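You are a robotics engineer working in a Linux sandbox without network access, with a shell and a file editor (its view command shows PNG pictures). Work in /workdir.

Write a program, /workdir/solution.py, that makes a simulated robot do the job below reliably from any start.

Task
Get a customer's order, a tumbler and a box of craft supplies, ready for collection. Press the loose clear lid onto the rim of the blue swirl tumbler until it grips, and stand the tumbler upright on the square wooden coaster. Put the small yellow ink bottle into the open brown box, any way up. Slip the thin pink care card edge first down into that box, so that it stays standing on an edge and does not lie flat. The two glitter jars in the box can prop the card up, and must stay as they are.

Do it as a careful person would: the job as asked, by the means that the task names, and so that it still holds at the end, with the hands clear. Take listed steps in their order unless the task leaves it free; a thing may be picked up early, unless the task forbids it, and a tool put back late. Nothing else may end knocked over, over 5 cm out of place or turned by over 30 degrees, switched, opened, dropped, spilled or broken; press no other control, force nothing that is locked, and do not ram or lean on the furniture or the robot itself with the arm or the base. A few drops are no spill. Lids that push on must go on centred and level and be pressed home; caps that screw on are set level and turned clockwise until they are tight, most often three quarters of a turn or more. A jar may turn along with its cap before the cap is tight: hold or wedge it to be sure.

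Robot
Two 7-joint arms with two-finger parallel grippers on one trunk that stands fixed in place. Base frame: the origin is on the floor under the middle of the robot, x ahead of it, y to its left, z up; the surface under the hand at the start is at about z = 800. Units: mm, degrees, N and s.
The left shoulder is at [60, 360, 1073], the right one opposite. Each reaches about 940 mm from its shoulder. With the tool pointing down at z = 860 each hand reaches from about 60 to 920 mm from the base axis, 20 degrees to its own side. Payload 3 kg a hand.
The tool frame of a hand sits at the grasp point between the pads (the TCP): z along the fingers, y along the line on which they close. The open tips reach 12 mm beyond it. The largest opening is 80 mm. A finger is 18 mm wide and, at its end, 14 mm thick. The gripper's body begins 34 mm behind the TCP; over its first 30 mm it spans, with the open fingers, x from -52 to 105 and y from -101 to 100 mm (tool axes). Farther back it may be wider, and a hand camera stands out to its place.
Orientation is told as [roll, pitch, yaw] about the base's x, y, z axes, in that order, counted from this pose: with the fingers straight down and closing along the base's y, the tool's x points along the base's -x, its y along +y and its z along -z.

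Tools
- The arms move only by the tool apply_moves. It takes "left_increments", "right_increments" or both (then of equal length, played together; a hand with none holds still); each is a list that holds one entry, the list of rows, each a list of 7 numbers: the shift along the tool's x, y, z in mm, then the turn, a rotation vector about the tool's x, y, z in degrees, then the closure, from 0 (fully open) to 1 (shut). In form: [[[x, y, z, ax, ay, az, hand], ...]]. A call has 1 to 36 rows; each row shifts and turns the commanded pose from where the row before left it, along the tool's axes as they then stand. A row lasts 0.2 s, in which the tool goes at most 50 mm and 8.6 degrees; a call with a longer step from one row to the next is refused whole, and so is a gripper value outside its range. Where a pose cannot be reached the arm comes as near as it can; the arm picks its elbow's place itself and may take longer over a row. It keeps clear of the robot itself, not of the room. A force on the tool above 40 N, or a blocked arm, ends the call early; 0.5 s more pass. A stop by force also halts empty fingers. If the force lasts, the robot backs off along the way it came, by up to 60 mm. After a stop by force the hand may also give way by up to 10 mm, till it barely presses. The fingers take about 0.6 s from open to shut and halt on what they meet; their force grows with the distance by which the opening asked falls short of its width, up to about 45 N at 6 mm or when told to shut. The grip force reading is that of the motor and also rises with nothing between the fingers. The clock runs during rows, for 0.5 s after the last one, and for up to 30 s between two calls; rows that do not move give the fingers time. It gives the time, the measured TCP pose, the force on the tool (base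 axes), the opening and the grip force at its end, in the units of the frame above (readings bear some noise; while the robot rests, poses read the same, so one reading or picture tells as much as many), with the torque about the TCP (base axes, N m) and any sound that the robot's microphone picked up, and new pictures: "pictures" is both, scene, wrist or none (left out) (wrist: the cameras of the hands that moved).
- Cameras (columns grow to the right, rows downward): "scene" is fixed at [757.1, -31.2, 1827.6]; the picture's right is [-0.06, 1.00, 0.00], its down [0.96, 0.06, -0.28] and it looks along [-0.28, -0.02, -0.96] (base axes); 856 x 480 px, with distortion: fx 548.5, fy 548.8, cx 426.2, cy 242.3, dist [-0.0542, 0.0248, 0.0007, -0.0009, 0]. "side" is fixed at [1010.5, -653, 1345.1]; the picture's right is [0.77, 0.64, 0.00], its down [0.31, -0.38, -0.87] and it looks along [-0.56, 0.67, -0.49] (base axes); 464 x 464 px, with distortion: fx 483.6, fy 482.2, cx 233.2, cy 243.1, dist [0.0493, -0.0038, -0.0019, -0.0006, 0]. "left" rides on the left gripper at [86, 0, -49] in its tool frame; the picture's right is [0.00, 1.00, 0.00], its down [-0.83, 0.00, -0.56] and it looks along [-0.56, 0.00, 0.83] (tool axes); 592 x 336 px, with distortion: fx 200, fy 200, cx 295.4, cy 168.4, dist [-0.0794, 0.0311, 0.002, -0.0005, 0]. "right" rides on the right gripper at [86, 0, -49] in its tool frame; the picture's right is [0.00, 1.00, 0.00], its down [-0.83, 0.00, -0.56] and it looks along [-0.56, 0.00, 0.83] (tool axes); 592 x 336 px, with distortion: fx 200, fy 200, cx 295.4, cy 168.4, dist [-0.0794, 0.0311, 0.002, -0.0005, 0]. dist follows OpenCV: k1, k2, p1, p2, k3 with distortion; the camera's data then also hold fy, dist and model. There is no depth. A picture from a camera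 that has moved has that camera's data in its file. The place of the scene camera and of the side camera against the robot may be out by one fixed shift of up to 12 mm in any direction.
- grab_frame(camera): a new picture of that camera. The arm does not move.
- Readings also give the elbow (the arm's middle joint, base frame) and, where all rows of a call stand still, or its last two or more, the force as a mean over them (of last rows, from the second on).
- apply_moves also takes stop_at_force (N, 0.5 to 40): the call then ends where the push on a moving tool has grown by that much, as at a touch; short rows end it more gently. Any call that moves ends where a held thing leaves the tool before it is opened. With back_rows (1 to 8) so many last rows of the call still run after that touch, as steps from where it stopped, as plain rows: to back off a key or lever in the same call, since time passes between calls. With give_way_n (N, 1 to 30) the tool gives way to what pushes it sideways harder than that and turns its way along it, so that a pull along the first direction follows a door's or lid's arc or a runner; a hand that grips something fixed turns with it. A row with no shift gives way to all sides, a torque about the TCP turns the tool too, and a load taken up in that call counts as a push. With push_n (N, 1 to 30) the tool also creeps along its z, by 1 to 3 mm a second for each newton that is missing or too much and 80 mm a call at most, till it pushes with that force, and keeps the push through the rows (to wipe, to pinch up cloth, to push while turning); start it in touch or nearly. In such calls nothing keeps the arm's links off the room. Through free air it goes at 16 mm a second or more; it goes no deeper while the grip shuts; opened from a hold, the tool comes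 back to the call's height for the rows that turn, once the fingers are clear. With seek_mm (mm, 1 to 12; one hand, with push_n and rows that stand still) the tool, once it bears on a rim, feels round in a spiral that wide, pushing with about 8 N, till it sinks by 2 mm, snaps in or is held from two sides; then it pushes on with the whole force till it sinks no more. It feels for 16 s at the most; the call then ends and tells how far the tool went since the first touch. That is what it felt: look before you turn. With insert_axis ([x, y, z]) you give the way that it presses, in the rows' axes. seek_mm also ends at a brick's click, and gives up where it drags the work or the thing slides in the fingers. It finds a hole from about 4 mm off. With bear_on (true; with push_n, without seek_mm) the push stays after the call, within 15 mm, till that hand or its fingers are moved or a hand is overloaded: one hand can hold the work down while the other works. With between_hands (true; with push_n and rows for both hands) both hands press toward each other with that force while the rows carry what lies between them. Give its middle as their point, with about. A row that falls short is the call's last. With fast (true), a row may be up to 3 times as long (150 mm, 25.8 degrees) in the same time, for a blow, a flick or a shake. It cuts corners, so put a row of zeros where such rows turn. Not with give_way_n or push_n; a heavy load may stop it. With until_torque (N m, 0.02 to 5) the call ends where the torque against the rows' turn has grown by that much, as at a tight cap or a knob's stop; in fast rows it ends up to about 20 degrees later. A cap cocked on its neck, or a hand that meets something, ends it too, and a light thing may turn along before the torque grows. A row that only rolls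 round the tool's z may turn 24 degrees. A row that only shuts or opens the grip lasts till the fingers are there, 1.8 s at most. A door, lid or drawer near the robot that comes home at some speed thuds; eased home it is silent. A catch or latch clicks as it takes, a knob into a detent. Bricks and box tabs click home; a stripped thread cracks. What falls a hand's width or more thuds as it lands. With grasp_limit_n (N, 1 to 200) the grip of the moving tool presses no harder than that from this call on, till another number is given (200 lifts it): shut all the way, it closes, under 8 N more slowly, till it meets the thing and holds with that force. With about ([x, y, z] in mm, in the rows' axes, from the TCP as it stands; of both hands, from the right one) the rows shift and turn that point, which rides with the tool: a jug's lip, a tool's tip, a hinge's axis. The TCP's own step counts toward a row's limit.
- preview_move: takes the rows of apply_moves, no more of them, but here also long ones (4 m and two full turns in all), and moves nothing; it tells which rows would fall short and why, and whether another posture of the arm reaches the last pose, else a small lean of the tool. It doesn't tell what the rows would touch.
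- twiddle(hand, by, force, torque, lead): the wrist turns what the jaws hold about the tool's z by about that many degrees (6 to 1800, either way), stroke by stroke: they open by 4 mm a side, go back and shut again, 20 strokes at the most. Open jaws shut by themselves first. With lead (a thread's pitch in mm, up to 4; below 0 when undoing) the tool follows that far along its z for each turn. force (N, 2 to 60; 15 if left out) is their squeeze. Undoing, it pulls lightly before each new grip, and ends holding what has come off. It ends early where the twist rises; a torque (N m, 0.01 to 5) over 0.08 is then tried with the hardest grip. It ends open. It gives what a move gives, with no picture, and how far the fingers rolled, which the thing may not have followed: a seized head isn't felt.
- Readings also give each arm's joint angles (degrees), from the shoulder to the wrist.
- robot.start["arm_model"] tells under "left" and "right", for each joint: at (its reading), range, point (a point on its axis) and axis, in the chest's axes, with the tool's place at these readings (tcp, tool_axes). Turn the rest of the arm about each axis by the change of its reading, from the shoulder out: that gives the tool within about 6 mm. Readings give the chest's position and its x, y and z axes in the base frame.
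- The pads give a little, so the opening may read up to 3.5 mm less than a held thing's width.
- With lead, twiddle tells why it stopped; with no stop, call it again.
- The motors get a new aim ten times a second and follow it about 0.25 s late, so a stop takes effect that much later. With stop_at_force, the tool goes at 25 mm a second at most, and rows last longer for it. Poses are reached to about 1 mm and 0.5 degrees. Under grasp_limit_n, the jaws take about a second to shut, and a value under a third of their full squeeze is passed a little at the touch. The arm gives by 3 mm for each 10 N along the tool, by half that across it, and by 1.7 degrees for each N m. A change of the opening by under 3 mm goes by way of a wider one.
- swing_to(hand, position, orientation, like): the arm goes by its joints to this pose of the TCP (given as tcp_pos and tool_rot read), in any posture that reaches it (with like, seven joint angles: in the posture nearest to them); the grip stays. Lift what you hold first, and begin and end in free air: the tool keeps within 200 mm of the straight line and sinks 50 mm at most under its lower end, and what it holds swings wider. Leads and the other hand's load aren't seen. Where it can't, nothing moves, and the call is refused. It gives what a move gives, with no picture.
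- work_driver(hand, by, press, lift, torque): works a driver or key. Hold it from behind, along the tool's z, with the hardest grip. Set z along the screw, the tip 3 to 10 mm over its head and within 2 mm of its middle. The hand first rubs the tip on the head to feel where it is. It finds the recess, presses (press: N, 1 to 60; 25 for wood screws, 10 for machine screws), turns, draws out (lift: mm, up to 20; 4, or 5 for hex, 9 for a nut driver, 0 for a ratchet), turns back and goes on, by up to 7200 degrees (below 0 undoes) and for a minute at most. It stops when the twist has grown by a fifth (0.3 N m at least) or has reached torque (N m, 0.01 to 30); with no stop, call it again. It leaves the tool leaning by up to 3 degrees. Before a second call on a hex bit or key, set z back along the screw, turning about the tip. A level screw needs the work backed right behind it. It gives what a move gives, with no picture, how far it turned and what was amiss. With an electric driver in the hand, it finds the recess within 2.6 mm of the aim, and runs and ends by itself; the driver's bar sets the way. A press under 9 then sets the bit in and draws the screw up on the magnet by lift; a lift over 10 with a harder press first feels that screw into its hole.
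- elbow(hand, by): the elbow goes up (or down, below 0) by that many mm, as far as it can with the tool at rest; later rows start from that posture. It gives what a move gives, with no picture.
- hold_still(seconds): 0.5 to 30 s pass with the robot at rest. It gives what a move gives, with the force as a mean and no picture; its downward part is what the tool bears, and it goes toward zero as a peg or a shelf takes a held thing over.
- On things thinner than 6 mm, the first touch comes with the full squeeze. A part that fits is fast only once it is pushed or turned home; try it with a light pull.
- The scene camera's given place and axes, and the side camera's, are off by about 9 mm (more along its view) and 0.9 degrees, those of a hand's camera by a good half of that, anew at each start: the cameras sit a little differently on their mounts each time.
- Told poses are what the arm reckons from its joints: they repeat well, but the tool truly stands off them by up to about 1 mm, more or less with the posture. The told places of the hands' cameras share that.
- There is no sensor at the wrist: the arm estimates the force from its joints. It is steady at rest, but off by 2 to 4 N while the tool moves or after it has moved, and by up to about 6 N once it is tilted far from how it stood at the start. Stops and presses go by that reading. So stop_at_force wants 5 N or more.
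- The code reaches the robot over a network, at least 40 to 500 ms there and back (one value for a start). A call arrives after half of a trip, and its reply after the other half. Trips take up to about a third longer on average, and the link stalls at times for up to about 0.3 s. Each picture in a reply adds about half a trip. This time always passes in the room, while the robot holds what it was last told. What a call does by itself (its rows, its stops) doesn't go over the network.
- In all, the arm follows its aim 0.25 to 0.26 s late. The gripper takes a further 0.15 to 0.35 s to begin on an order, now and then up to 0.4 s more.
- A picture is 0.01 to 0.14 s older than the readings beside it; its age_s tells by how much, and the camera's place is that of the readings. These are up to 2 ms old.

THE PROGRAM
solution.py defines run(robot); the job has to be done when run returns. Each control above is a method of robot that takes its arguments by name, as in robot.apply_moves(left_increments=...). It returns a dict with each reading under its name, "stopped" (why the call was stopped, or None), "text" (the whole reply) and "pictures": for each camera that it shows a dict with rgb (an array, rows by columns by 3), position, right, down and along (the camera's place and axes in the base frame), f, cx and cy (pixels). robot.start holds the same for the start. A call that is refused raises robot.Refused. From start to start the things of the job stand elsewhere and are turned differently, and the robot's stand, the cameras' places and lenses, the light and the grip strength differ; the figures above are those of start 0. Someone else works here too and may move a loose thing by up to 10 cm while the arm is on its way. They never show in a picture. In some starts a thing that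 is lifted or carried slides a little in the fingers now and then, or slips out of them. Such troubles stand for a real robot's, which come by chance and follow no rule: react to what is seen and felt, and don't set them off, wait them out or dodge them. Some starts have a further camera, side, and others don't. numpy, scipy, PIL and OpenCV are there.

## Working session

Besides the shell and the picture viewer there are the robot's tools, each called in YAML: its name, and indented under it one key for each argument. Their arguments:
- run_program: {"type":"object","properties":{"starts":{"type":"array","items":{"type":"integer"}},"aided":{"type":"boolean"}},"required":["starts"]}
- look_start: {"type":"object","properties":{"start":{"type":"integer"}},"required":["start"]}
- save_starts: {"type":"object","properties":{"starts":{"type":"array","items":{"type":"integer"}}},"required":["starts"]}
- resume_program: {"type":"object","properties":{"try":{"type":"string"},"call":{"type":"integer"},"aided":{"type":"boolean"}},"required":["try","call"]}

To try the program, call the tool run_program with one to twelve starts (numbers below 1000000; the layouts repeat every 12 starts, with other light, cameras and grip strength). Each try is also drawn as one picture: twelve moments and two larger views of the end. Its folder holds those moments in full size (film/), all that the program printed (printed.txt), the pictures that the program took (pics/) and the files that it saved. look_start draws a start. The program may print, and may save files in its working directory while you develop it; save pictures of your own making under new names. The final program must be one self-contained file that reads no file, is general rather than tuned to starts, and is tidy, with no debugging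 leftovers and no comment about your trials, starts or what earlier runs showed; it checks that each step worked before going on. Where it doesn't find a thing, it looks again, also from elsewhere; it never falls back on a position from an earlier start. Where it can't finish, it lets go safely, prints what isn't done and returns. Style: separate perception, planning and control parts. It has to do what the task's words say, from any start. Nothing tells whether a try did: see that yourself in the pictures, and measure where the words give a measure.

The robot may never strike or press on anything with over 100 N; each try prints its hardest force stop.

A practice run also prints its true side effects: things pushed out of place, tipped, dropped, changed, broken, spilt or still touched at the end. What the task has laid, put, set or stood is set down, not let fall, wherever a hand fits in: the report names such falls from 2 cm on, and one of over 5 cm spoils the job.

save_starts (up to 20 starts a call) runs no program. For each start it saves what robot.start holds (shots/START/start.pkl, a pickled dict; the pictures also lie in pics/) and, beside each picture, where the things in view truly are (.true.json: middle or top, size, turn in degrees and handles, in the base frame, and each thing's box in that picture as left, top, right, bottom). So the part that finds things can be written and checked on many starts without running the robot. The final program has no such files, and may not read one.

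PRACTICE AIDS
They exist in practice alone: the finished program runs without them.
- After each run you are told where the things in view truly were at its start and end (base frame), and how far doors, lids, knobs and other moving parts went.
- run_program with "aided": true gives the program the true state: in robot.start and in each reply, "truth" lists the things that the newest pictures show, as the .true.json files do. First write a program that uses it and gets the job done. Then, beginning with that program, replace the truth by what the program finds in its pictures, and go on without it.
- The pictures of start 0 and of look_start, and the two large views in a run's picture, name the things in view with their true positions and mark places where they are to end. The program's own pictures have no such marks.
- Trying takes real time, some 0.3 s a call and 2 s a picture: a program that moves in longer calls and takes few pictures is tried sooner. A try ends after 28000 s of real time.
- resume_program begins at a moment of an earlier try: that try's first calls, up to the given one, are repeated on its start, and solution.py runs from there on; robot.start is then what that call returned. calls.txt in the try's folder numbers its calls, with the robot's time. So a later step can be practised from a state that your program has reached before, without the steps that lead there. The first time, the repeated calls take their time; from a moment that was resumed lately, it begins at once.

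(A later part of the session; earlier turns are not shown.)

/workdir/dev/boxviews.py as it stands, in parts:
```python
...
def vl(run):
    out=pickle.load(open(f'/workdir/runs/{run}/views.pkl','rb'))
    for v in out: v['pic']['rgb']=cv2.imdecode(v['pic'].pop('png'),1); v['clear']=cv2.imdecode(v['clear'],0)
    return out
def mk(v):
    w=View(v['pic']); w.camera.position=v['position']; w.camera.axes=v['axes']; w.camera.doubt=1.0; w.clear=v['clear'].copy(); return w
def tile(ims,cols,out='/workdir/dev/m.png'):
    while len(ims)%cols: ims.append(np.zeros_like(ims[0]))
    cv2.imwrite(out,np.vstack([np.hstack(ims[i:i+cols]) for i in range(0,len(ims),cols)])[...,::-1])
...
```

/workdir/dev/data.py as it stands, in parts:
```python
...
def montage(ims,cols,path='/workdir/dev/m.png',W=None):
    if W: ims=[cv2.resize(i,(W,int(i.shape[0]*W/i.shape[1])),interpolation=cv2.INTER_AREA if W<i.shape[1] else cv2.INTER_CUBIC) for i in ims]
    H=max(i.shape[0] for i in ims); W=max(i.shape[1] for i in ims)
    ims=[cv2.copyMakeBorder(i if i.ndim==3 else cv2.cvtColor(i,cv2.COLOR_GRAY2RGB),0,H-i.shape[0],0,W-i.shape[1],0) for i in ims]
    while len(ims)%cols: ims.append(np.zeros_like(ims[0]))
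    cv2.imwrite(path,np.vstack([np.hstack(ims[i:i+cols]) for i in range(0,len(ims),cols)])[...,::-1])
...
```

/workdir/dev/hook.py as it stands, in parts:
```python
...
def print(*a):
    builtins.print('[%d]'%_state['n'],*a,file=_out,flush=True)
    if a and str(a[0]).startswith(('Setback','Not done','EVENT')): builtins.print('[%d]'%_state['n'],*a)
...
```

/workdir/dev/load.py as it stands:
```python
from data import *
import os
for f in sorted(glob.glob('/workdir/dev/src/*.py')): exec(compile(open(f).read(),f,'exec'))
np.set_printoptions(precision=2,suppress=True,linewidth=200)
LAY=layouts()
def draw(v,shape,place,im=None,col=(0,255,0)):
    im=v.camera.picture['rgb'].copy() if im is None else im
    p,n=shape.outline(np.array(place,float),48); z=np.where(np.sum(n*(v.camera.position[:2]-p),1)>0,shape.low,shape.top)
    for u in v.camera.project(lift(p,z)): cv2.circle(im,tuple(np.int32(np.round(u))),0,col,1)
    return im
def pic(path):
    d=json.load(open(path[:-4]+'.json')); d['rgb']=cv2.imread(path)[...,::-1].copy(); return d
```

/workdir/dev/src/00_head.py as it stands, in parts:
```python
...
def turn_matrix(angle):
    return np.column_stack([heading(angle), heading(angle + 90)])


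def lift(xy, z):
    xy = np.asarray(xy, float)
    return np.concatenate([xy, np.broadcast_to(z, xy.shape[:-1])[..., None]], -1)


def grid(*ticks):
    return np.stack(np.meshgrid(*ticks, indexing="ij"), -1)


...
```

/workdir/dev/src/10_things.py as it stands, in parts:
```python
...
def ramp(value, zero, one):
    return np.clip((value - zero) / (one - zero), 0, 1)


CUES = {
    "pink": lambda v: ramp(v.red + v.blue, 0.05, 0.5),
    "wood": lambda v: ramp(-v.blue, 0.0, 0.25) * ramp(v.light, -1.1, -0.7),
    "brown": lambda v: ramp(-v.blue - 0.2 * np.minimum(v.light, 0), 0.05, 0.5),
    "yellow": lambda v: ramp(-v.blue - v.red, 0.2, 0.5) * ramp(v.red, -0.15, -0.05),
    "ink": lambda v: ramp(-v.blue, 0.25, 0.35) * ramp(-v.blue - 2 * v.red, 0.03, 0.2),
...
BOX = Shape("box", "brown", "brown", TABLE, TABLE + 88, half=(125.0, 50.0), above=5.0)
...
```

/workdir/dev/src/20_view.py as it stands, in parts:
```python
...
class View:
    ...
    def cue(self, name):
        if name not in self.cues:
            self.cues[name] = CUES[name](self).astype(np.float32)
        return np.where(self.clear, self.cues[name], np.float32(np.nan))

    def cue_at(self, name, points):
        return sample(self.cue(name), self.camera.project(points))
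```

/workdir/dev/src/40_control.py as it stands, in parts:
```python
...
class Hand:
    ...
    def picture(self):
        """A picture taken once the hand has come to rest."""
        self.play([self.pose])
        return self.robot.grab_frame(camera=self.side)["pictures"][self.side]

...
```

run_program:
  starts: [65,66,67,68,69,70,71,72,73,74,75,76]
  aided: true

```text
start 65: the program ran to its end; ended at 348 s after 262 calls; force stops 0; side effects: none; picture: runs/036_start65/film.png
truly, at the start (base frame, mm): blue swirl tumbler middle [620.0, -150.0, 908.0], turned -90.0 degrees; wooden coaster middle [589.0, -285.0, 806.0], turned -29.0 degrees; yellow ink bottle middle [620.0, 290.0, 843.0], turned 0.0 degrees; packing box middle [700.0, 50.0, 844.0], turned -90.0 degrees; care card middle [519.0, 203.0, 801.0], turned 141.0 degrees; gift carton top [700.0, 50.0, 804.0], turned -90.0 degrees; ink bottle cap middle [620.0, 290.0, 873.0], turned 0.0 degrees; lid middle [700.0, 95.0, 887.0], turned -90.0 degrees; lid middle [700.0, 5.0, 887.0], turned -90.0 degrees; glitter jar middle [700.0, 95.0, 847.0], turned -90.0 degrees; glitter jar middle [700.0, 5.0, 847.0], turned -90.0 degrees; ink bottle cap middle [765.0, -246.0, 873.0], turned -86.0 degrees; tumbler lid middle [540.0, -50.0, 807.0], turned -90.0 degrees; ink bottle cap middle [761.0, -301.0, 873.0], turned -71.0 degrees; ink bottle cap middle [760.0, -358.0, 873.0], turned -70.0 degrees
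truly, at the end (base frame, mm): blue swirl tumbler middle [587.0, -285.0, 920.0], turned -90.0 degrees; wooden coaster middle [589.0, -285.0, 806.0], turned -29.0 degrees; yellow ink bottle middle [700.0, 144.0, 847.0], turned 0.0 degrees; packing box middle [700.0, 50.0, 844.0], turned -90.0 degrees; care card middle [675.0, 63.0, 866.0], turned 4.0 degrees; gift carton top [700.0, 50.0, 804.0], turned -90.0 degrees; tumbler lid middle [587.0, -285.0, 1030.0], turned -91.0 degrees
truly, parts that move: drive socket turns from 0 (shut) to 360 (open) degrees: 0 at the start, 0 to 0 on the way, 0 at the end; turner switch turns from -12 (shut) to 12 (open) degrees: -12 at the start, -12 to -12 on the way, -12 at the end

start 66: the program ran to its end; ended at 722 s after 465 calls; force stops 2, the hardest at 40 N; side effects: none; picture: runs/036_start66/film.png
truly, at the start (base frame, mm): blue swirl tumbler middle [499.0, -282.0, 908.0], turned -44.0 degrees; wooden coaster middle [650.0, -321.0, 806.0], turned -19.0 degrees; yellow ink bottle middle [620.0, 240.0, 843.0], turned 0.0 degrees; packing box middle [700.0, 0.0, 844.0], turned -90.0 degrees; care card middle [508.0, 241.0, 801.0], turned 143.0 degrees; gift carton top [700.0, 0.0, 804.0], turned -90.0 degrees; ink bottle cap middle [765.0, -296.0, 873.0], turned -86.0 degrees; ink bottle cap middle [761.0, -351.0, 873.0], turned -71.0 degrees; ink bottle cap middle [760.0, -408.0, 873.0], turned -70.0 degrees; ink bottle cap middle [620.0, 240.0, 873.0], turned 0.0 degrees; lid middle [700.0, 45.0, 887.0], turned -90.0 degrees; white ink bottle middle [765.0, -296.0, 843.0], turned -86.0 degrees; teal ink bottle middle [761.0, -351.0, 843.0], turned -71.0 degrees; ink bottle cap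 middle [763.0, -469.0, 873.0], turned -90.0 degrees; lid middle [700.0, -45.0, 887.0], turned -90.0 degrees; ink bottle cap middle [847.0, -323.0, 873.0], turned -89.0 degrees
truly, at the end (base frame, mm): blue swirl tumbler middle [649.0, -322.0, 920.0], turned -44.0 degrees; wooden coaster middle [650.0, -321.0, 806.0], turned -19.0 degrees; yellow ink bottle middle [526.0, 175.0, 816.0], turned -81.0 degrees; packing box middle [700.0, 0.0, 844.0], turned -90.0 degrees; care card middle [522.0, 218.0, 801.0], turned 143.0 degrees; gift carton top [700.0, 0.0, 804.0], turned -90.0 degrees; tumbler lid middle [649.0, -322.0, 1030.0], turned -99.0 degrees
truly, parts that move: turner switch turns from -12 (shut) to 12 (open) degrees: -12 at the start, -12 to -12 on the way, -12 at the end; drive socket turns from 0 (shut) to 360 (open) degrees: 0 at the start, 0 to 0 on the way, 0 at the end
[145] EVENT thud stopped in row 8 (left hand): the held thing left the tool; the commanded pose is now the measured one
[145] Setback: the bottle has slipped out of the hand.
[201] Setback: the bottle is nowhere to be seen.
[255] Setback: the bottle is nowhere to be seen.
[313] Setback: the bottle is nowhere to be seen.
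[345] Setback: the left hand has met something.
[365] Setback: the left hand did not get where it should.
[385] Setback: the left hand did not get where it should.
[405] Setback: the left hand has met something.
[439] Setback: the left hand did not get where it should.
[460] Setback: the left hand did not get where it should.
[460] Not done: slipping the card into the box.

start 67: the program ran to its end; ended at 372 s after 261 calls; force stops 0; side effects: none; picture: runs/036_start67/film.png
truly, at the start (base frame, mm): blue swirl tumbler middle [592.0, -340.0, 908.0], turned -3.0 degrees; wooden coaster middle [714.0, -461.0, 806.0], turned -164.0 degrees; yellow ink bottle middle [670.0, 190.0, 843.0], turned 0.0 degrees; packing box middle [750.0, -50.0, 844.0], turned -90.0 degrees; care card middle [552.0, 242.0, 801.0], turned -30.0 degrees; gift carton top [750.0, -50.0, 804.0], turned -90.0 degrees; ink bottle cap middle [670.0, 190.0, 873.0], turned 0.0 degrees; lid middle [750.0, -5.0, 887.0], turned -90.0 degrees; glitter jar middle [750.0, -5.0, 847.0], turned -90.0 degrees; lid middle [750.0, -95.0, 887.0], turned -90.0 degrees; tumbler lid middle [590.0, -150.0, 807.0], turned -90.0 degrees; turner switch middle [950.0, 254.0, 941.0], turned to -12.0 degrees (shut -12.0, open 12.0); glitter jar middle [750.0, -95.0, 847.0], turned -90.0 degrees
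truly, at the end (base frame, mm): blue swirl tumbler middle [714.0, -462.0, 920.0], turned -4.0 degrees; wooden coaster middle [714.0, -461.0, 806.0], turned -164.0 degrees; yellow ink bottle middle [750.0, 43.0, 847.0], turned 0.0 degrees; packing box middle [750.0, -50.0, 844.0], turned -90.0 degrees; care card middle [709.0, -61.0, 866.0], turned 0.0 degrees; gift carton top [750.0, -50.0, 804.0], turned -90.0 degrees; tumbler lid middle [714.0, -462.0, 1030.0], turned -91.0 degrees
truly, parts that move: turner switch turns from -12 (shut) to 12 (open) degrees: -12 at the start, -12 to -12 on the way, -12 at the end; drive socket turns from 0 (shut) to 360 (open) degrees: 0 at the start, 0 to 0 on the way, 0 at the end

start 68: the program ran to its end; ended at 353 s after 244 calls; force stops 0; side effects: none; picture: runs/036_start68/film.png
truly, at the start (base frame, mm): blue swirl tumbler middle [522.0, -212.0, 908.0], turned 37.0 degrees; wooden coaster middle [657.0, -447.0, 806.0], turned -123.0 degrees; yellow ink bottle middle [620.0, 240.0, 843.0], turned 0.0 degrees; packing box middle [700.0, 0.0, 844.0], turned -90.0 degrees; care card middle [513.0, 231.0, 801.0], turned -47.0 degrees; gift carton top [700.0, 0.0, 804.0], turned -90.0 degrees; ink bottle cap middle [620.0, 240.0, 873.0], turned 0.0 degrees; lid middle [700.0, 45.0, 887.0], turned -90.0 degrees; glitter jar middle [700.0, 45.0, 847.0], turned -90.0 degrees; lid middle [700.0, -45.0, 887.0], turned -90.0 degrees; glitter jar middle [700.0, -45.0, 847.0], turned -90.0 degrees
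truly, at the end (base frame, mm): blue swirl tumbler middle [655.0, -449.0, 920.0], turned 37.0 degrees; wooden coaster middle [657.0, -447.0, 806.0], turned -123.0 degrees; yellow ink bottle middle [701.0, 96.0, 847.0], turned 0.0 degrees; packing box middle [700.0, 0.0, 844.0], turned -90.0 degrees; care card middle [675.0, 0.0, 866.0], turned -180.0 degrees; gift carton top [700.0, 0.0, 804.0], turned -90.0 degrees; tumbler lid middle [655.0, -449.0, 1030.0], turned -90.0 degrees
truly, parts that move: turner switch turns from -12 (shut) to 12 (open) degrees: -12 at the start, -12 to -12 on the way, -12 at the end; drive socket turns from 0 (shut) to 360 (open) degrees: 0 at the start, 0 to 0 on the way, 0 at the end

start 69: the program ran to its end; ended at 361 s after 254 calls; force stops 0; side effects: none; picture: runs/036_start69/film.png
truly, at the start (base frame, mm): blue swirl tumbler middle [560.0, -326.0, 908.0], turned 163.0 degrees; wooden coaster middle [478.0, -192.0, 806.0], turned -122.0 degrees; yellow ink bottle middle [570.0, 290.0, 843.0], turned 0.0 degrees; packing box middle [650.0, 50.0, 844.0], turned -90.0 degrees; care card middle [472.0, 180.0, 801.0], turned -93.0 degrees; gift carton top [650.0, 50.0, 804.0], turned -90.0 degrees; lid middle [650.0, 95.0, 887.0], turned -90.0 degrees; ink bottle cap middle [570.0, 290.0, 873.0], turned 0.0 degrees; lid middle [650.0, 5.0, 887.0], turned -90.0 degrees; ink bottle cap middle [715.0, -246.0, 873.0], turned -86.0 degrees; glitter jar middle [650.0, 95.0, 847.0], turned -90.0 degrees; ink bottle cap middle [711.0, -301.0, 873.0], turned -71.0 degrees
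truly, at the end (base frame, mm): blue swirl tumbler middle [478.0, -191.0, 920.0], turned 163.0 degrees; wooden coaster middle [478.0, -192.0, 806.0], turned -122.0 degrees; yellow ink bottle middle [649.0, 145.0, 847.0], turned 0.0 degrees; packing box middle [650.0, 50.0, 844.0], turned -90.0 degrees; care card middle [624.0, 50.0, 866.0], turned 0.0 degrees; gift carton top [650.0, 50.0, 804.0], turned -90.0 degrees; tumbler lid middle [477.0, -191.0, 1030.0], turned -98.0 degrees; ink bottle cap middle [712.0, -476.0, 873.0], turned -106.0 degrees; ink bottle cap middle [713.0, -419.0, 873.0], turned -90.0 degrees; ink bottle cap middle [710.0, -358.0, 873.0], turned -70.0 degrees
truly, parts that move: drive socket turns from 0 (shut) to 360 (open) degrees: 0 at the start, 0 to 0 on the way, 0 at the end; turner switch turns from -12 (shut) to 12 (open) degrees: -12 at the start, -12 to -12 on the way, -12 at the end

start 70: the program ran to its end; ended at 507 s after 293 calls; force stops 0; side effects: none; picture: runs/036_start70/film.png
truly, at the start (base frame, mm): blue swirl tumbler middle [540.0, -373.0, 908.0], turned -26.0 degrees; wooden coaster middle [547.0, -171.0, 806.0], turned 93.0 degrees; yellow ink bottle middle [620.0, 290.0, 843.0], turned 0.0 degrees; packing box middle [700.0, 50.0, 844.0], turned -90.0 degrees; care card middle [552.0, 122.0, 801.0], turned -45.0 degrees; gift carton top [700.0, 50.0, 804.0], turned -90.0 degrees; lid middle [700.0, 95.0, 887.0], turned -90.0 degrees; lid middle [700.0, 5.0, 887.0], turned -90.0 degrees; ink bottle cap middle [620.0, 290.0, 873.0], turned 0.0 degrees; ink bottle cap middle [761.0, -358.0, 873.0], turned -70.0 degrees; ink bottle cap middle [761.0, -301.0, 873.0], turned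 -71.0 degrees; ink bottle cap middle [763.0, -419.0, 873.0], turned -89.0 degrees; ink bottle cap middle [765.0, -246.0, 873.0], turned -86.0 degrees; ink bottle cap middle [762.0, -476.0, 873.0], turned -106.0 degrees; glitter jar middle [700.0, 95.0, 847.0], turned -90.0 degrees; blue ink bottle middle [761.0, -358.0, 843.0], turned -70.0 degrees
truly, at the end (base frame, mm): blue swirl tumbler middle [545.0, -171.0, 920.0], turned -26.0 degrees; wooden coaster middle [547.0, -171.0, 806.0], turned 93.0 degrees; yellow ink bottle middle [698.0, 144.0, 847.0], turned 1.0 degrees; packing box middle [700.0, 50.0, 844.0], turned -90.0 degrees; care card middle [674.0, 58.0, 866.0], turned -178.0 degrees; gift carton top [700.0, 50.0, 804.0], turned -90.0 degrees; tumbler lid middle [545.0, -171.0, 1030.0], turned -89.0 degrees
truly, parts that move: drive socket turns from 0 (shut) to 360 (open) degrees: 0 at the start, 0 to 0 on the way, 0 at the end; turner switch turns from -12 (shut) to 12 (open) degrees: -12 at the start, -12 to -12 on the way, -12 at the end
[171] EVENT moved card [552. 122. 801. -45.   0.] [554. 185. 801. -42.   0.]  in left [-2.8 63.6 25.1] w 29.5
[173] Setback: the card has been moved.

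start 71: the program ran to its end; ended at 276 s after 205 calls; force stops 0; side effects: none; picture: runs/036_start71/film.png
truly, at the start (base frame, mm): blue swirl tumbler middle [679.0, -314.0, 908.0], turned 75.0 degrees; wooden coaster middle [602.0, -178.0, 806.0], turned -155.0 degrees; yellow ink bottle middle [620.0, 290.0, 843.0], turned 0.0 degrees; packing box middle [700.0, 50.0, 844.0], turned -90.0 degrees; care card middle [570.0, 119.0, 801.0], turned 107.0 degrees; gift carton top [700.0, 50.0, 804.0], turned -90.0 degrees; ink bottle cap middle [620.0, 290.0, 873.0], turned 0.0 degrees; ink bottle cap middle [761.0, -358.0, 873.0], turned -70.0 degrees; ink bottle cap middle [761.0, -301.0, 873.0], turned -71.0 degrees; lid middle [700.0, 95.0, 887.0], turned -90.0 degrees; ink bottle cap middle [763.0, -419.0, 873.0], turned -89.0 degrees; ink bottle cap middle [765.0, -246.0, 873.0], turned -86.0 degrees; ink bottle cap middle [762.0, -476.0, 873.0], turned -106.0 degrees; blue ink bottle middle [761.0, -358.0, 843.0], turned -70.0 degrees; teal ink bottle middle [761.0, -301.0, 843.0], turned -71.0 degrees; lid middle [700.0, 5.0, 887.0], turned -90.0 degrees
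truly, at the end (base frame, mm): blue swirl tumbler middle [599.0, -181.0, 920.0], turned 78.0 degrees; wooden coaster middle [602.0, -178.0, 806.0], turned -155.0 degrees; yellow ink bottle middle [700.0, 144.0, 847.0], turned 0.0 degrees; packing box middle [700.0, 50.0, 844.0], turned -90.0 degrees; care card middle [508.0, 81.0, 801.0], turned 97.0 degrees; gift carton top [700.0, 50.0, 804.0], turned -90.0 degrees; tumbler lid middle [599.0, -181.0, 1030.0], turned -87.0 degrees
truly, parts that move: turner switch turns from -12 (shut) to 12 (open) degrees: -12 at the start, -12 to -12 on the way, -12 at the end; drive socket turns from 0 (shut) to 360 (open) degrees: 0 at the start, 0 to 0 on the way, 0 at the end
[196] EVENT moved card [570. 119. 801. 107.   0.] [508.  81. 801.  97.   0.]  in left [ 63.  -35.4  25.8] w 30.0
[198] Setback: the card has been moved.

start 72: the program ran to its end; ended at 774 s after 528 calls; force stops 0; side effects: none; picture: runs/036_start72/film.png
truly, at the start (base frame, mm): blue swirl tumbler middle [591.0, -220.0, 908.0], turned 148.0 degrees; wooden coaster middle [719.0, -238.0, 806.0], turned -3.0 degrees; yellow ink bottle middle [670.0, 240.0, 843.0], turned 0.0 degrees; packing box middle [750.0, 0.0, 844.0], turned -90.0 degrees; care card middle [620.0, -3.0, 801.0], turned -179.0 degrees; gift carton top [750.0, 0.0, 804.0], turned -90.0 degrees; ink bottle cap middle [670.0, 240.0, 873.0], turned 0.0 degrees; lid middle [750.0, 45.0, 887.0], turned -90.0 degrees; ink bottle cap middle [811.0, -351.0, 873.0], turned -71.0 degrees; ink bottle cap middle [815.0, -296.0, 873.0], turned -86.0 degrees; ink bottle cap middle [811.0, -408.0, 873.0], turned -70.0 degrees; glitter jar middle [750.0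, 45.0, 847.0], turned -90.0 degrees; turner switch middle [950.0, 304.0, 941.0], turned to -12.0 degrees (shut -12.0, open 12.0); tumbler lid middle [590.0, -100.0, 807.0], turned -90.0 degrees; ink bottle cap middle [813.0, -469.0, 873.0], turned -89.0 degrees; lid middle [750.0, -45.0, 887.0], turned -90.0 degrees
truly, at the end (base frame, mm): blue swirl tumbler middle [592.0, -220.0, 908.0], turned 148.0 degrees; wooden coaster middle [719.0, -238.0, 806.0], turned -3.0 degrees; yellow ink bottle middle [749.0, 97.0, 847.0], turned 105.0 degrees; packing box middle [750.0, 0.0, 844.0], turned -90.0 degrees; care card middle [620.0, -3.0, 801.0], turned -179.0 degrees; gift carton top [750.0, 0.0, 804.0], turned -90.0 degrees
truly, parts that move: turner switch turns from -12 (shut) to 12 (open) degrees: -12 at the start, -12 to -12 on the way, -12 at the end; drive socket turns from 0 (shut) to 360 (open) degrees: 0 at the start, 0 to 0 on the way, 0 at the end
[48] Setback: the box is not where it was thought to be.
[96] Setback: the lid is not where it was thought to be.
[144] Setback: the lid is not where it was thought to be.
[152] EVENT out of reach
[196] Setback: the lid is not where it was thought to be.
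[249] Setback: the lid is not where it was thought to be.
[258] EVENT out of reach
[292] Setback: the lid is nowhere to be seen.
[292] Not done: pressing the lid onto the tumbler.
[320] Setback: the coaster has been moved.
[351] Setback: the coaster has been moved.
[382] Setback: the coaster has been moved.
[413] Setback: the coaster has been moved.
[444] Setback: the coaster has been moved.
[475] Setback: the coaster has been moved.
[475] Not done: standing the tumbler on the coaster.

start 73: the program ran to its end; ended at 398 s after 263 calls; force stops 0; side effects: none; picture: runs/036_start73/film.png
truly, at the start (base frame, mm): blue swirl tumbler middle [525.0, 62.0, 908.0], turned 29.0 degrees; wooden coaster middle [940.0, -269.0, 806.0], turned -126.0 degrees; yellow ink bottle middle [570.0, 290.0, 843.0], turned 0.0 degrees; packing box middle [650.0, 50.0, 844.0], turned -90.0 degrees; care card middle [470.0, 257.0, 801.0], turned 134.0 degrees; gift carton top [650.0, 50.0, 804.0], turned -90.0 degrees; ink bottle cap middle [570.0, 290.0, 873.0], turned 0.0 degrees; ink bottle cap middle [715.0, -246.0, 873.0], turned -86.0 degrees; ink bottle cap middle [711.0, -301.0, 873.0], turned -71.0 degrees; lid middle [650.0, 95.0, 887.0], turned -90.0 degrees; lid middle [650.0, 5.0, 887.0], turned -90.0 degrees; ink bottle cap middle [710.0, -358.0, 873.0], turned -70.0 degrees; white ink bottle middle [715.0, -246.0, 843.0], turned -86.0 degrees; ink bottle cap middle [797.0, -273.0, 873.0], turned -89.0 degrees; teal ink bottle middle [711.0, -301.0, 843.0], turned -71.0 degrees; glitter jar middle [650.0, 95.0, 847.0], turned -90.0 degrees
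truly, at the end (base frame, mm): blue swirl tumbler middle [941.0, -273.0, 920.0], turned -8.0 degrees; wooden coaster middle [940.0, -269.0, 806.0], turned -126.0 degrees; yellow ink bottle middle [648.0, 146.0, 847.0], turned 105.0 degrees; packing box middle [650.0, 50.0, 844.0], turned -90.0 degrees; care card middle [625.0, 53.0, 866.0], turned 2.0 degrees; gift carton top [650.0, 50.0, 804.0], turned -90.0 degrees; ink bottle cap middle [712.0, -476.0, 873.0], turned -106.0 degrees; ink bottle cap middle [713.0, -419.0, 873.0], turned -90.0 degrees; ink bottle cap middle [710.0, -358.0, 873.0], turned -70.0 degrees
truly, parts that move: drive socket turns from 0 (shut) to 360 (open) degrees: 0 at the start, 0 to 0 on the way, 0 at the end; turner switch turns from -12 (shut) to 12 (open) degrees: -12 at the start, -12 to -12 on the way, -12 at the end; dial turns from 0 (shut) to 355 (open) degrees: 0 at the start, 0 to 0 on the way, 0 at the end

start 74: the program ran to its end; ended at 233 s after 177 calls; force stops 0; side effects: none; picture: runs/036_start74/film.png
truly, at the start (base frame, mm): blue swirl tumbler middle [493.0, -403.0, 908.0], turned 43.0 degrees; wooden coaster middle [544.0, -240.0, 806.0], turned -9.0 degrees; yellow ink bottle middle [620.0, 240.0, 843.0], turned 0.0 degrees; packing box middle [700.0, 0.0, 844.0], turned -90.0 degrees; care card middle [490.0, 187.0, 801.0], turned -97.0 degrees; gift carton top [700.0, 0.0, 804.0], turned -90.0 degrees; ink bottle cap middle [620.0, 240.0, 873.0], turned 0.0 degrees; lid middle [700.0, 45.0, 887.0], turned -90.0 degrees; ink bottle cap middle [761.0, -351.0, 873.0], turned -71.0 degrees; ink bottle cap middle [765.0, -296.0, 873.0], turned -86.0 degrees; ink bottle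 cap middle [761.0, -408.0, 873.0], turned -70.0 degrees; glitter jar middle [700.0, 45.0, 847.0], turned -90.0 degrees; lid middle [700.0, -45.0, 887.0], turned -90.0 degrees; ink bottle cap middle [763.0, -469.0, 873.0], turned -89.0 degrees; teal ink bottle middle [761.0, -351.0, 843.0], turned -71.0 degrees; tumbler lid middle [540.0, -100.0, 807.0], turned -90.0 degrees
truly, at the end (base frame, mm): blue swirl tumbler middle [543.0, -240.0, 920.0], turned 43.0 degrees; wooden coaster middle [544.0, -240.0, 806.0], turned -9.0 degrees; yellow ink bottle middle [699.0, 94.0, 847.0], turned 0.0 degrees; packing box middle [700.0, 0.0, 844.0], turned -90.0 degrees; care card middle [490.0, 187.0, 801.0], turned -97.0 degrees; gift carton top [700.0, 0.0, 804.0], turned -90.0 degrees; tumbler lid middle [543.0, -239.0, 1030.0], turned -90.0 degrees
truly, parts that move: turner switch turns from -12 (shut) to 12 (open) degrees: -12 at the start, -12 to -12 on the way, -12 at the end; drive socket turns from 0 (shut) to 360 (open) degrees: 0 at the start, 0 to 0 on the way, 0 at the end

start 75: the program ran to its end; ended at 343 s after 221 calls; force stops 0; side effects: none; picture: runs/036_start75/film.png
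truly, at the start (base frame, mm): blue swirl tumbler middle [546.0, -286.0, 908.0], turned 21.0 degrees; wooden coaster middle [634.0, -449.0, 806.0], turned -140.0 degrees; yellow ink bottle middle [620.0, 190.0, 843.0], turned 0.0 degrees; packing box middle [700.0, -50.0, 844.0], turned -90.0 degrees; care card middle [505.0, 120.0, 801.0], turned 18.0 degrees; ink bottle cap middle [620.0, 190.0, 873.0], turned 0.0 degrees; lid middle [700.0, -5.0, 887.0], turned -90.0 degrees; glitter jar middle [700.0, -5.0, 847.0], turned -90.0 degrees; lid middle [700.0, -95.0, 887.0], turned -90.0 degrees; tumbler lid middle [540.0, -150.0, 807.0], turned -90.0 degrees; turner switch middle [900.0, 254.0, 941.0], turned to -12.0 degrees (shut -12.0, open 12.0); ink bottle cap middle [765.0, -346.0, 873.0], turned -86.0 degrees
truly, at the end (base frame, mm): blue swirl tumbler middle [633.0, -451.0, 920.0], turned 21.0 degrees; wooden coaster middle [634.0, -449.0, 806.0], turned -140.0 degrees; yellow ink bottle middle [699.0, 46.0, 847.0], turned 0.0 degrees; packing box middle [700.0, -50.0, 844.0], turned -90.0 degrees; care card middle [675.0, -49.0, 866.0], turned -179.0 degrees; tumbler lid middle [633.0, -451.0, 1030.0], turned -90.0 degrees
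truly, parts that move: turner switch turns from -12 (shut) to 12 (open) degrees: -12 at the start, -12 to -12 on the way, -12 at the end; drive socket turns from 0 (shut) to 360 (open) degrees: 0 at the start, 0 to 0 on the way, 0 at the end

start 76: the program ran to its end; ended at 240 s after 161 calls; force stops 0; side effects: none; picture: runs/036_start76/film.png
truly, at the start (base frame, mm): blue swirl tumbler middle [539.0, -324.0, 908.0], turned -177.0 degrees; wooden coaster middle [654.0, -236.0, 806.0], turned -85.0 degrees; yellow ink bottle middle [620.0, 290.0, 843.0], turned 0.0 degrees; packing box middle [700.0, 50.0, 844.0], turned -90.0 degrees; care card middle [560.0, 140.0, 801.0], turned -66.0 degrees; gift carton top [700.0, 50.0, 804.0], turned -90.0 degrees; ink bottle cap middle [620.0, 290.0, 873.0], turned 0.0 degrees; lid middle [700.0, 95.0, 887.0], turned -90.0 degrees; ink bottle cap middle [761.0, -301.0, 873.0], turned -71.0 degrees; ink bottle cap middle [765.0, -246.0, 873.0], turned -86.0 degrees; ink bottle cap middle [760.0, -358.0, 873.0], turned -70.0 degrees; ink bottle cap middle [763.0, -419.0, 873.0], turned -90.0 degrees
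truly, at the end (base frame, mm): blue swirl tumbler middle [653.0, -237.0, 920.0], turned -177.0 degrees; wooden coaster middle [654.0, -236.0, 806.0], turned -85.0 degrees; yellow ink bottle middle [700.0, 145.0, 847.0], turned 0.0 degrees; packing box middle [700.0, 50.0, 844.0], turned -90.0 degrees; care card middle [560.0, 140.0, 801.0], turned -66.0 degrees; gift carton top [700.0, 50.0, 804.0], turned -90.0 degrees; tumbler lid middle [653.0, -237.0, 1030.0], turned -90.0 degrees
truly, parts that move: drive socket turns from 0 (shut) to 360 (open) degrees: 0 at the start, 0 to 0 on the way, 0 at the end; turner switch turns from -12 (shut) to 12 (open) degrees: -12 at the start, -12 to -12 on the way, -12 at the end
```

```bash
cd /workdir/dev && cat boxviews.py; tail -n 6 ../runs/036_start74/trace.txt | cut -c1-150; cat > t_pink.py <<'E'
from boxviews import *
ims=[]
for s in (71,74,76,65):
    V=[v for v in vl(f'036_start{s}') if v['shape']=='box' and not v.get('refit')]
    v=V[-1]; w=mk(v); box=v['last']
    opening = grid(*(np.arange(5 - half, half - 4) for half in BOX.half))
    cells = box[:2] + opening @ turn_matrix(box[2]).T
    patch = cv2.blur(np.nan_to_num(w.cue_at('pink', lift(cells, BOX.top))), (9, 9))
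    print(s,patch.max(),(patch>0.3).sum())
    ims+= [w.camera.picture['rgb'][60:300,120:480],np.uint8(255*np.nan_to_num(w.cue('pink')))[60:300,120:480]]
montage(ims,4)
E
python t_pink.py
```

```text
from load import *
import sys
def vl(run):
    out=pickle.load(open(f'/workdir/runs/{run}/views.pkl','rb'))
    for v in out: v['pic']['rgb']=cv2.imdecode(v['pic'].pop('png'),1); v['clear']=cv2.imdecode(v['clear'],0)
    return out
def mk(v):
    w=View(v['pic']); w.camera.position=v['position']; w.camera.axes=v['axes']; w.camera.doubt=1.0; w.clear=v['clear'].copy(); return w
def tile(ims,cols,out='/workdir/dev/m.png'):
    while len(ims)%cols: ims.append(np.zeros_like(ims[0]))
    cv2.imwrite(out,np.vstack([np.hstack(ims[i:i+cols]) for i in range(0,len(ims),cols)])[...,::-1])
if __name__=='__main__':
    ims=[]
    for run,idx in (('023_start41',(2,-1)),('023_start34',(-1,)),('023_start36',(-1,))):
        V=[v for v in vl(run) if v['shape']=='box' and not v.get('refit')]
        for i in idx: ims.append(cv2.resize(V[i]['pic']['rgb'][30:230,146:446],None,fx=2,fy=2,interpolation=cv2.INTER_CUBIC))
    tile(ims,2)
[167] bottle height -0.10000000000002274
[170]    at left [ 699.1   -0.3 1047.3    0.     0.1   -0. ] [ 15.  38.  21.  69. -13.  75.  36.]
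[172]    see box brown 888.0 (array([698.8,   0.2, -90.1]), 'q 1.00', 'err', array([-1.2,  0.2]))
[173]    at left [ 698.3    0.1 1048.4    0.     0.1   -0.1] [ 15.  38.  21.  69. -13.  75.  36.]
[175]    see box brown 888.0 (array([698.9,   0.1, -90.1]), 'q 1.00', 'err', array([-1.1,  0.1]))
[177] END {'tumbler': array([ 543., -240.,  920.,   43.,    0.]), 'coaster': array([ 544., -240.,  806.,   -9.,    0.]), 'bottle': array([699.,  94., 
71 0.4014855 38
74 0.46453458 57
76 0.38266188 36
65 1.0 4653
```

View /workdir/dev/m.png

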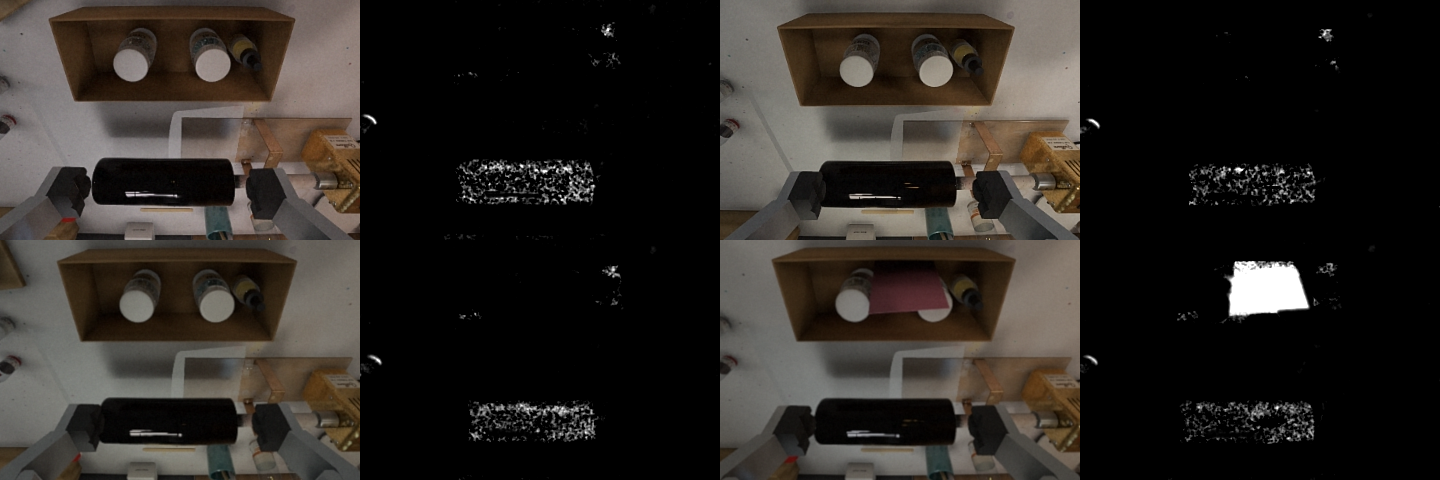

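```bash
cd /workdir/dev && cat > t_pink2.py <<'E'
from boxviews import *
CUES['pink2']=lambda v: ramp(v.red + v.blue, 0.05, 0.5)*ramp(v.light,-2.0,-1.5)
res={}
for f in sorted(glob.glob('/workdir/runs/0[23]*/views.pkl')):
    run=f.split('/')[3]
    try: V=[v for v in vl(run) if v['shape']=='box' and not v.get('refit') and not v.get('search') and v['last'] is not None]
    except Exception as e: continue
    for v in V:
        t=v['true']
        if 'box' not in t or 'card' not in t or 'bottle' not in t: continue
        w=mk(v); box=np.r_[t['box'][:2],-90]
        opening = grid(*(np.arange(5 - half, half - 4) for half in BOX.half))
        cells = box[:2] + opening @ turn_matrix(box[2]).T
        for cue,name in (('pink','card'),('pink2','card'),('ink','bottle')):
            patch = cv2.blur(np.nan_to_num(w.cue_at(cue, lift(cells, BOX.top))), (9, 9))
            inside=abs(t[name][0]-box[0])<50 and abs(t[name][1]-box[1])<125 and t[name][2]<880
            res.setdefault((cue,bool(inside)),[]).append((round(float(patch.max()),2),int((patch>0.3).sum()),run))
for k,r in sorted(res.items()):
    r.sort(key=lambda e:(e[1],e[0])); print(k,len(r),r[:5] if k[1] else r[-5:])
E
python t_pink2.py
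```

```text
('ink', False) 177 [(0.21, 0, '036_start66'), (0.21, 0, '036_start66'), (0.3, 1, '036_start72'), (0.32, 6, '036_start72'), (0.47, 175, '036_start72')]
('ink', True) 81 [(0.0, 0, '023_start41'), (0.05, 0, '021_start28'), (0.17, 0, '022_start34'), (0.23, 0, '022_start39'), (0.35, 19, '022_start42')]
('pink', False) 237 [(0.52, 458, '022_start34'), (0.67, 583, '022_start43'), (0.6, 824, '021_start28'), (0.94, 1346, '022_start42'), (1.0, 2316, '022_start39')]
('pink', True) 21 [(0.9, 704, '036_start67'), (1.0, 3024, '025_start48'), (1.0, 3069, '023_start36'), (1.0, 3483, '025_start36'), (1.0, 4413, '025_start25')]
('pink2', False) 237 [(0.52, 458, '022_start34'), (0.67, 583, '022_start43'), (0.6, 823, '021_start28'), (0.94, 1346, '022_start42'), (1.0, 2314, '022_start39')]
('pink2', True) 21 [(0.79, 677, '036_start67'), (1.0, 2983, '025_start48'), (1.0, 3024, '023_start36'), (1.0, 3041, '025_start36'), (1.0, 3679, '034_start56')]
```

```bash
cd /workdir && awk -F'[][]' '$2<=100' runs/036_start72/trace.txt | cut -c1-150 | sed 's/; the commanded pose.*//' | grep -v "pick"
```

```text
[10]    at right [ 594.8 -238.  1159.8   -0.2   -0.1    0.2] [  4.  -3.   8. 108.   0.  74.  12.]
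[12]    see tumbler black 1017.0 (array([ 590.4, -222.7,    0. ]), 'q 1.00', 'err', array([-0.6, -2.7]))
[13]    at right [ 590.1 -223.3 1060.1   -0.1    0.   -45. ] [  5.   1.  10. 119.  -0.  60.  60.]
[15]    see tumbler black 1017.0 (array([ 591.3, -220.7,    0. ]), 'q 0.99', 'err', array([ 0.3, -0.7]))
[16]    at right [ 591.  -220.5 1060.2    0.1    0.    59.9] [  6.   1.   9. 119.  -0.  60. -45.]
[18]    see tumbler black 1017.0 (array([ 591.1, -220.9,    0. ]), 'q 1.00', 'err', array([ 0.1, -0.9]))
[19]    at right [ 591.5 -220.5 1060.8   -0.2    0.   165.1] [   6.    1.    8.  119.    0.   60. -150.]
[21]    see tumbler black 1017.0 (array([ 590.6, -221.7,    0. ]), 'q 1.00', 'err', array([-0.4, -1.7]))
[25]    at left [ 616.7  -12.4 1059.     0.2   -0.1    0.1] [19. 23. 18. 90. -8. 68. 38.]
[27]    see card pink 802.0 (array([615.5,   1.6,   0.4]), 'q 1.00', 'err', array([-4.5,  4.6]))
[28]    at left [615.    1.2 960.6  -0.1  -0.2  45. ] [ 24.  26.  10. 100.  -6.  55.  81.]
[30]    see card pink 802.0 (array([615.3,  -0.4,   0.5]), 'q 1.00', 'err', array([-4.7,  2.6]))
[31]    at left [615.5  -0.  960.5   0.1   0.  -60.1] [ 11.  28.  26.  99. -14.  56. -18.]
[33]    see card pink 802.0 (array([621. ,   1.1,   0.5]), 'q 1.00', 'err', array([1. , 4.1]))
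[34]    at left [ 620.2    0.8  959.7   -0.1   -0.2 -164.9] [  -3.   34.   43.   97.  -26.   60. -116.]
[36]    see card pink 802.0 (array([621.7,  -4.2,   0.4]), 'q 1.00', 'err', array([ 1.7, -1.2]))
[40]    at right [ 700.   -16.1 1040.3    0.4  -19.8    0.2] [ 16.  25.  16.  94. -23.  46.  43.]
[42]    see box brown 888.0 None
[43]    at right [ 692.1  -79.8 1132.    -0.4  -20.2   45.5] [ -3.  15.  28.  98.   0.  50. -22.]
[45]    see box brown 888.0 None
[46]    at right [ 691.8   46.  1132.2    0.1  -19.8  -45. ] [ 32.  39.  10.  55. -26.  85.  87.]
[48]    see box brown 888.0 None
[48] Setback: the box is not where it was thought to be.
[58]    at left [ 429.   149.5 1100.2    0.2    0.1    0.2] [  8. -24.  20. 138.   9.  66.  23.]
[63]    at right [ 428.7 -200.  1099.8   -0.1    0.2    0.3] [ 27. -27.  -3. 141.  -2.  66.  24.]
[68]    at left [ 598.5  380.1 1099.     0.1   -0.1  -60.1] [  9.  -3. -11. 118.  -0.  65. -62.]
[73]    at right [ 600.5 -419.6 1100.1   -0.1    0.3   60. ] [ 32.  -2. -38. 116.  -2.  66. -65.]
[79]    at left [ 658.4   99.4 1097.9   -0.5    0.2 -140. ] [  22.   18.    2.   91.   -1.   72. -116.]
[82]    at left [ 741.8   -0.3 1048.5    0.     0.    -1.1] [ 34.  49. -12.  48.   9.  84.  24.]
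[84]    see box brown 888.0 (array([748.7,   1.1,  89.5]), 'q 1.00', 'err', array([-1.3,  1.1]))
[88]    at right [577.4 -98.6 976.9  -0.1   0.2 -59.7] [  4.  13.  24. 118.  -6.  51.  91.]
[90]    see lid smoky 815.0 None
[91]    at right [ 579.8 -101.7 1074.9   -0.1   -0.4   44.9] [  0.   6.  27. 111.  -3.  63. -16.]
[93]    see lid smoky 815.0 None
[94]    at right [ 580.  -101.6 1075.4    0.1   -0.2  -45.1] [  5.   6.  22. 111.  -3.  63.  73.]
[96]    see lid smoky 815.0 None
[96] Setback: the lid is not where it was thought to be.
```

```bash
cd /workdir/dev && cat > t_v72.py <<'E'
from boxviews import *
V=[v for v in vl('036_start72') if not v.get('search')]
sel=[v for v in V if v['n'] in (12,27,42,84,90,93)]
ims=[]
for v in sel:
    w=mk(v); p=v['pic']; A=np.array([p['right'],p['down'],p['along']]).T
    m=np.r_[A.T@(v['position']-p['position']),Rotation.from_matrix(A.T@v['axes']).as_rotvec(degrees=True)]
    print(v['n'],v['shape'],m,p['rgb'].mean())
    ims.append(p['rgb'])
tile(ims,3)
E
python t_v72.py
```

```text
12 tumbler [0. 0. 0. 0. 0. 0.] 109.52680582368082
27 card [ 0.  0.  0.  0. -0. -0.] 90.62097979676105
42 box [-0.85  1.57  3.56  0.54  0.39  1.3 ] 86.92779889264264
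84 box [-3.43 -2.24  6.64 -0.56  0.07  0.05] 84.67292739167739
90 lid [-0.85  1.57  3.56  0.54  0.39  1.3 ] 96.54454566173317
93 lid [-0.85  1.57  3.56  0.54  0.39  1.3 ] 93.4389495522308
```

View /workdir/dev/m.png

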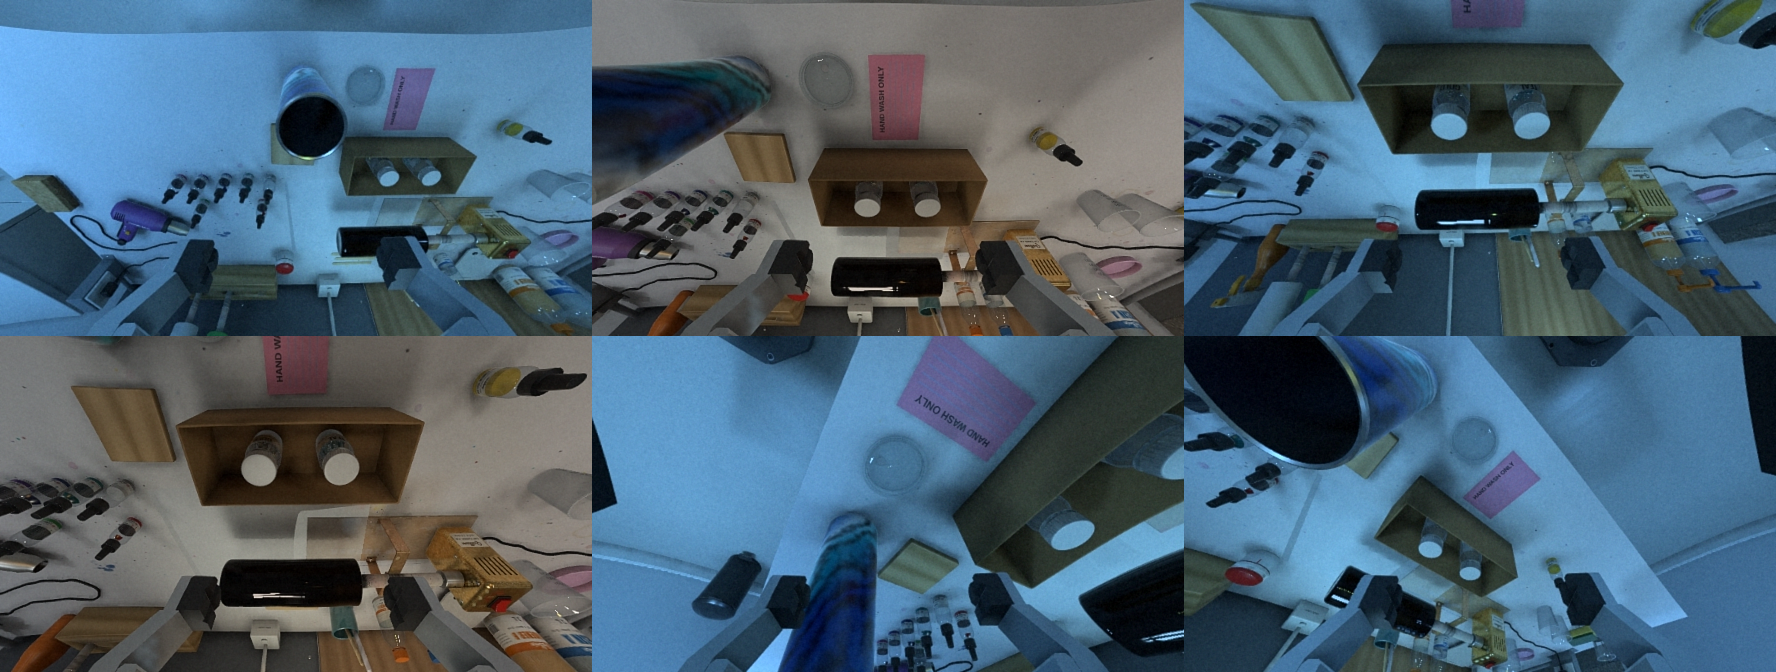

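save_starts:
  starts: [1000,1001,1002,1003,1004,1005,1006,1007,1008,1009,1010,1011,1012,1013,1014,1015,1016,1017,1018,1019]

```text
shots/1000: start.pkl, pics/000_scene.true.json, pics/000_right.true.json, pics/000_left.true.json, pics/000_side.true.json
shots/1001: start.pkl, pics/000_scene.true.json, pics/000_right.true.json, pics/000_left.true.json, pics/000_side.true.json
shots/1002: start.pkl, pics/000_scene.true.json, pics/000_right.true.json, pics/000_left.true.json, pics/000_side.true.json
shots/1003: start.pkl, pics/000_scene.true.json, pics/000_right.true.json, pics/000_left.true.json, pics/000_side.true.json
shots/1004: start.pkl, pics/000_scene.true.json, pics/000_right.true.json, pics/000_left.true.json, pics/000_side.true.json
shots/1005: start.pkl, pics/000_scene.true.json, pics/000_right.true.json, pics/000_left.true.json, pics/000_side.true.json
shots/1006: start.pkl, pics/000_scene.true.json, pics/000_right.true.json, pics/000_left.true.json, pics/000_side.true.json
shots/1007: start.pkl, pics/000_scene.true.json, pics/000_right.true.json, pics/000_left.true.json, pics/000_side.true.json
shots/1008: start.pkl, pics/000_scene.true.json, pics/000_right.true.json, pics/000_left.true.json, pics/000_side.true.json
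shots/1009: start.pkl, pics/000_scene.true.json, pics/000_right.true.json, pics/000_left.true.json, pics/000_side.true.json
shots/1010: start.pkl, pics/000_scene.true.json, pics/000_right.true.json, pics/000_left.true.json, pics/000_side.true.json
shots/1011: start.pkl, pics/000_scene.true.json, pics/000_right.true.json, pics/000_left.true.json, pics/000_side.true.json
shots/1012: start.pkl, pics/000_scene.true.json, pics/000_right.true.json, pics/000_left.true.json, pics/000_side.true.json
shots/1013: start.pkl, pics/000_scene.true.json, pics/000_right.true.json, pics/000_left.true.json, pics/000_side.true.json
shots/1014: start.pkl, pics/000_scene.true.json, pics/000_right.true.json, pics/000_left.true.json, pics/000_side.true.json
shots/1015: start.pkl, pics/000_scene.true.json, pics/000_right.true.json, pics/000_left.true.json, pics/000_side.true.json
shots/1016: start.pkl, pics/000_scene.true.json, pics/000_right.true.json, pics/000_left.true.json, pics/000_side.true.json
shots/1017: start.pkl, pics/000_scene.true.json, pics/000_right.true.json, pics/000_left.true.json, pics/000_side.true.json
shots/1018: start.pkl, pics/000_scene.true.json, pics/000_right.true.json, pics/000_left.true.json, pics/000_side.true.json
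shots/1019: start.pkl, pics/000_scene.true.json, pics/000_right.true.json, pics/000_left.true.json, pics/000_side.true.json
```

save_starts:
  starts: [1020,1021,1022,1023,1024,1025,1026,1027,1028,1029,1030,1031,1032,1033,1034,1035,1036,1037,1038,1039]

```text
shots/1020: start.pkl, pics/000_scene.true.json, pics/000_right.true.json, pics/000_left.true.json, pics/000_side.true.json
shots/1021: start.pkl, pics/000_scene.true.json, pics/000_right.true.json, pics/000_left.true.json, pics/000_side.true.json
shots/1022: start.pkl, pics/000_scene.true.json, pics/000_right.true.json, pics/000_left.true.json, pics/000_side.true.json
shots/1023: start.pkl, pics/000_scene.true.json, pics/000_right.true.json, pics/000_left.true.json, pics/000_side.true.json
shots/1024: start.pkl, pics/000_scene.true.json, pics/000_right.true.json, pics/000_left.true.json, pics/000_side.true.json
shots/1025: start.pkl, pics/000_scene.true.json, pics/000_right.true.json, pics/000_left.true.json, pics/000_side.true.json
shots/1026: start.pkl, pics/000_scene.true.json, pics/000_right.true.json, pics/000_left.true.json, pics/000_side.true.json
shots/1027: start.pkl, pics/000_scene.true.json, pics/000_right.true.json, pics/000_left.true.json, pics/000_side.true.json
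shots/1028: start.pkl, pics/000_scene.true.json, pics/000_right.true.json, pics/000_left.true.json, pics/000_side.true.json
shots/1029: start.pkl, pics/000_scene.true.json, pics/000_right.true.json, pics/000_left.true.json, pics/000_side.true.json
shots/1030: start.pkl, pics/000_scene.true.json, pics/000_right.true.json, pics/000_left.true.json, pics/000_side.true.json
shots/1031: start.pkl, pics/000_scene.true.json, pics/000_right.true.json, pics/000_left.true.json, pics/000_side.true.json
shots/1032: start.pkl, pics/000_scene.true.json, pics/000_right.true.json, pics/000_left.true.json, pics/000_side.true.json
shots/1033: start.pkl, pics/000_scene.true.json, pics/000_right.true.json, pics/000_left.true.json, pics/000_side.true.json
shots/1034: start.pkl, pics/000_scene.true.json, pics/000_right.true.json, pics/000_left.true.json, pics/000_side.true.json
shots/1035: start.pkl, pics/000_scene.true.json, pics/000_right.true.json, pics/000_left.true.json, pics/000_side.true.json
shots/1036: start.pkl, pics/000_scene.true.json, pics/000_right.true.json, pics/000_left.true.json, pics/000_side.true.json
shots/1037: start.pkl, pics/000_scene.true.json, pics/000_right.true.json, pics/000_left.true.json, pics/000_side.true.json
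shots/1038: start.pkl, pics/000_scene.true.json, pics/000_right.true.json, pics/000_left.true.json, pics/000_side.true.json
shots/1039: start.pkl, pics/000_scene.true.json, pics/000_right.true.json, pics/000_left.true.json, pics/000_side.true.json
```

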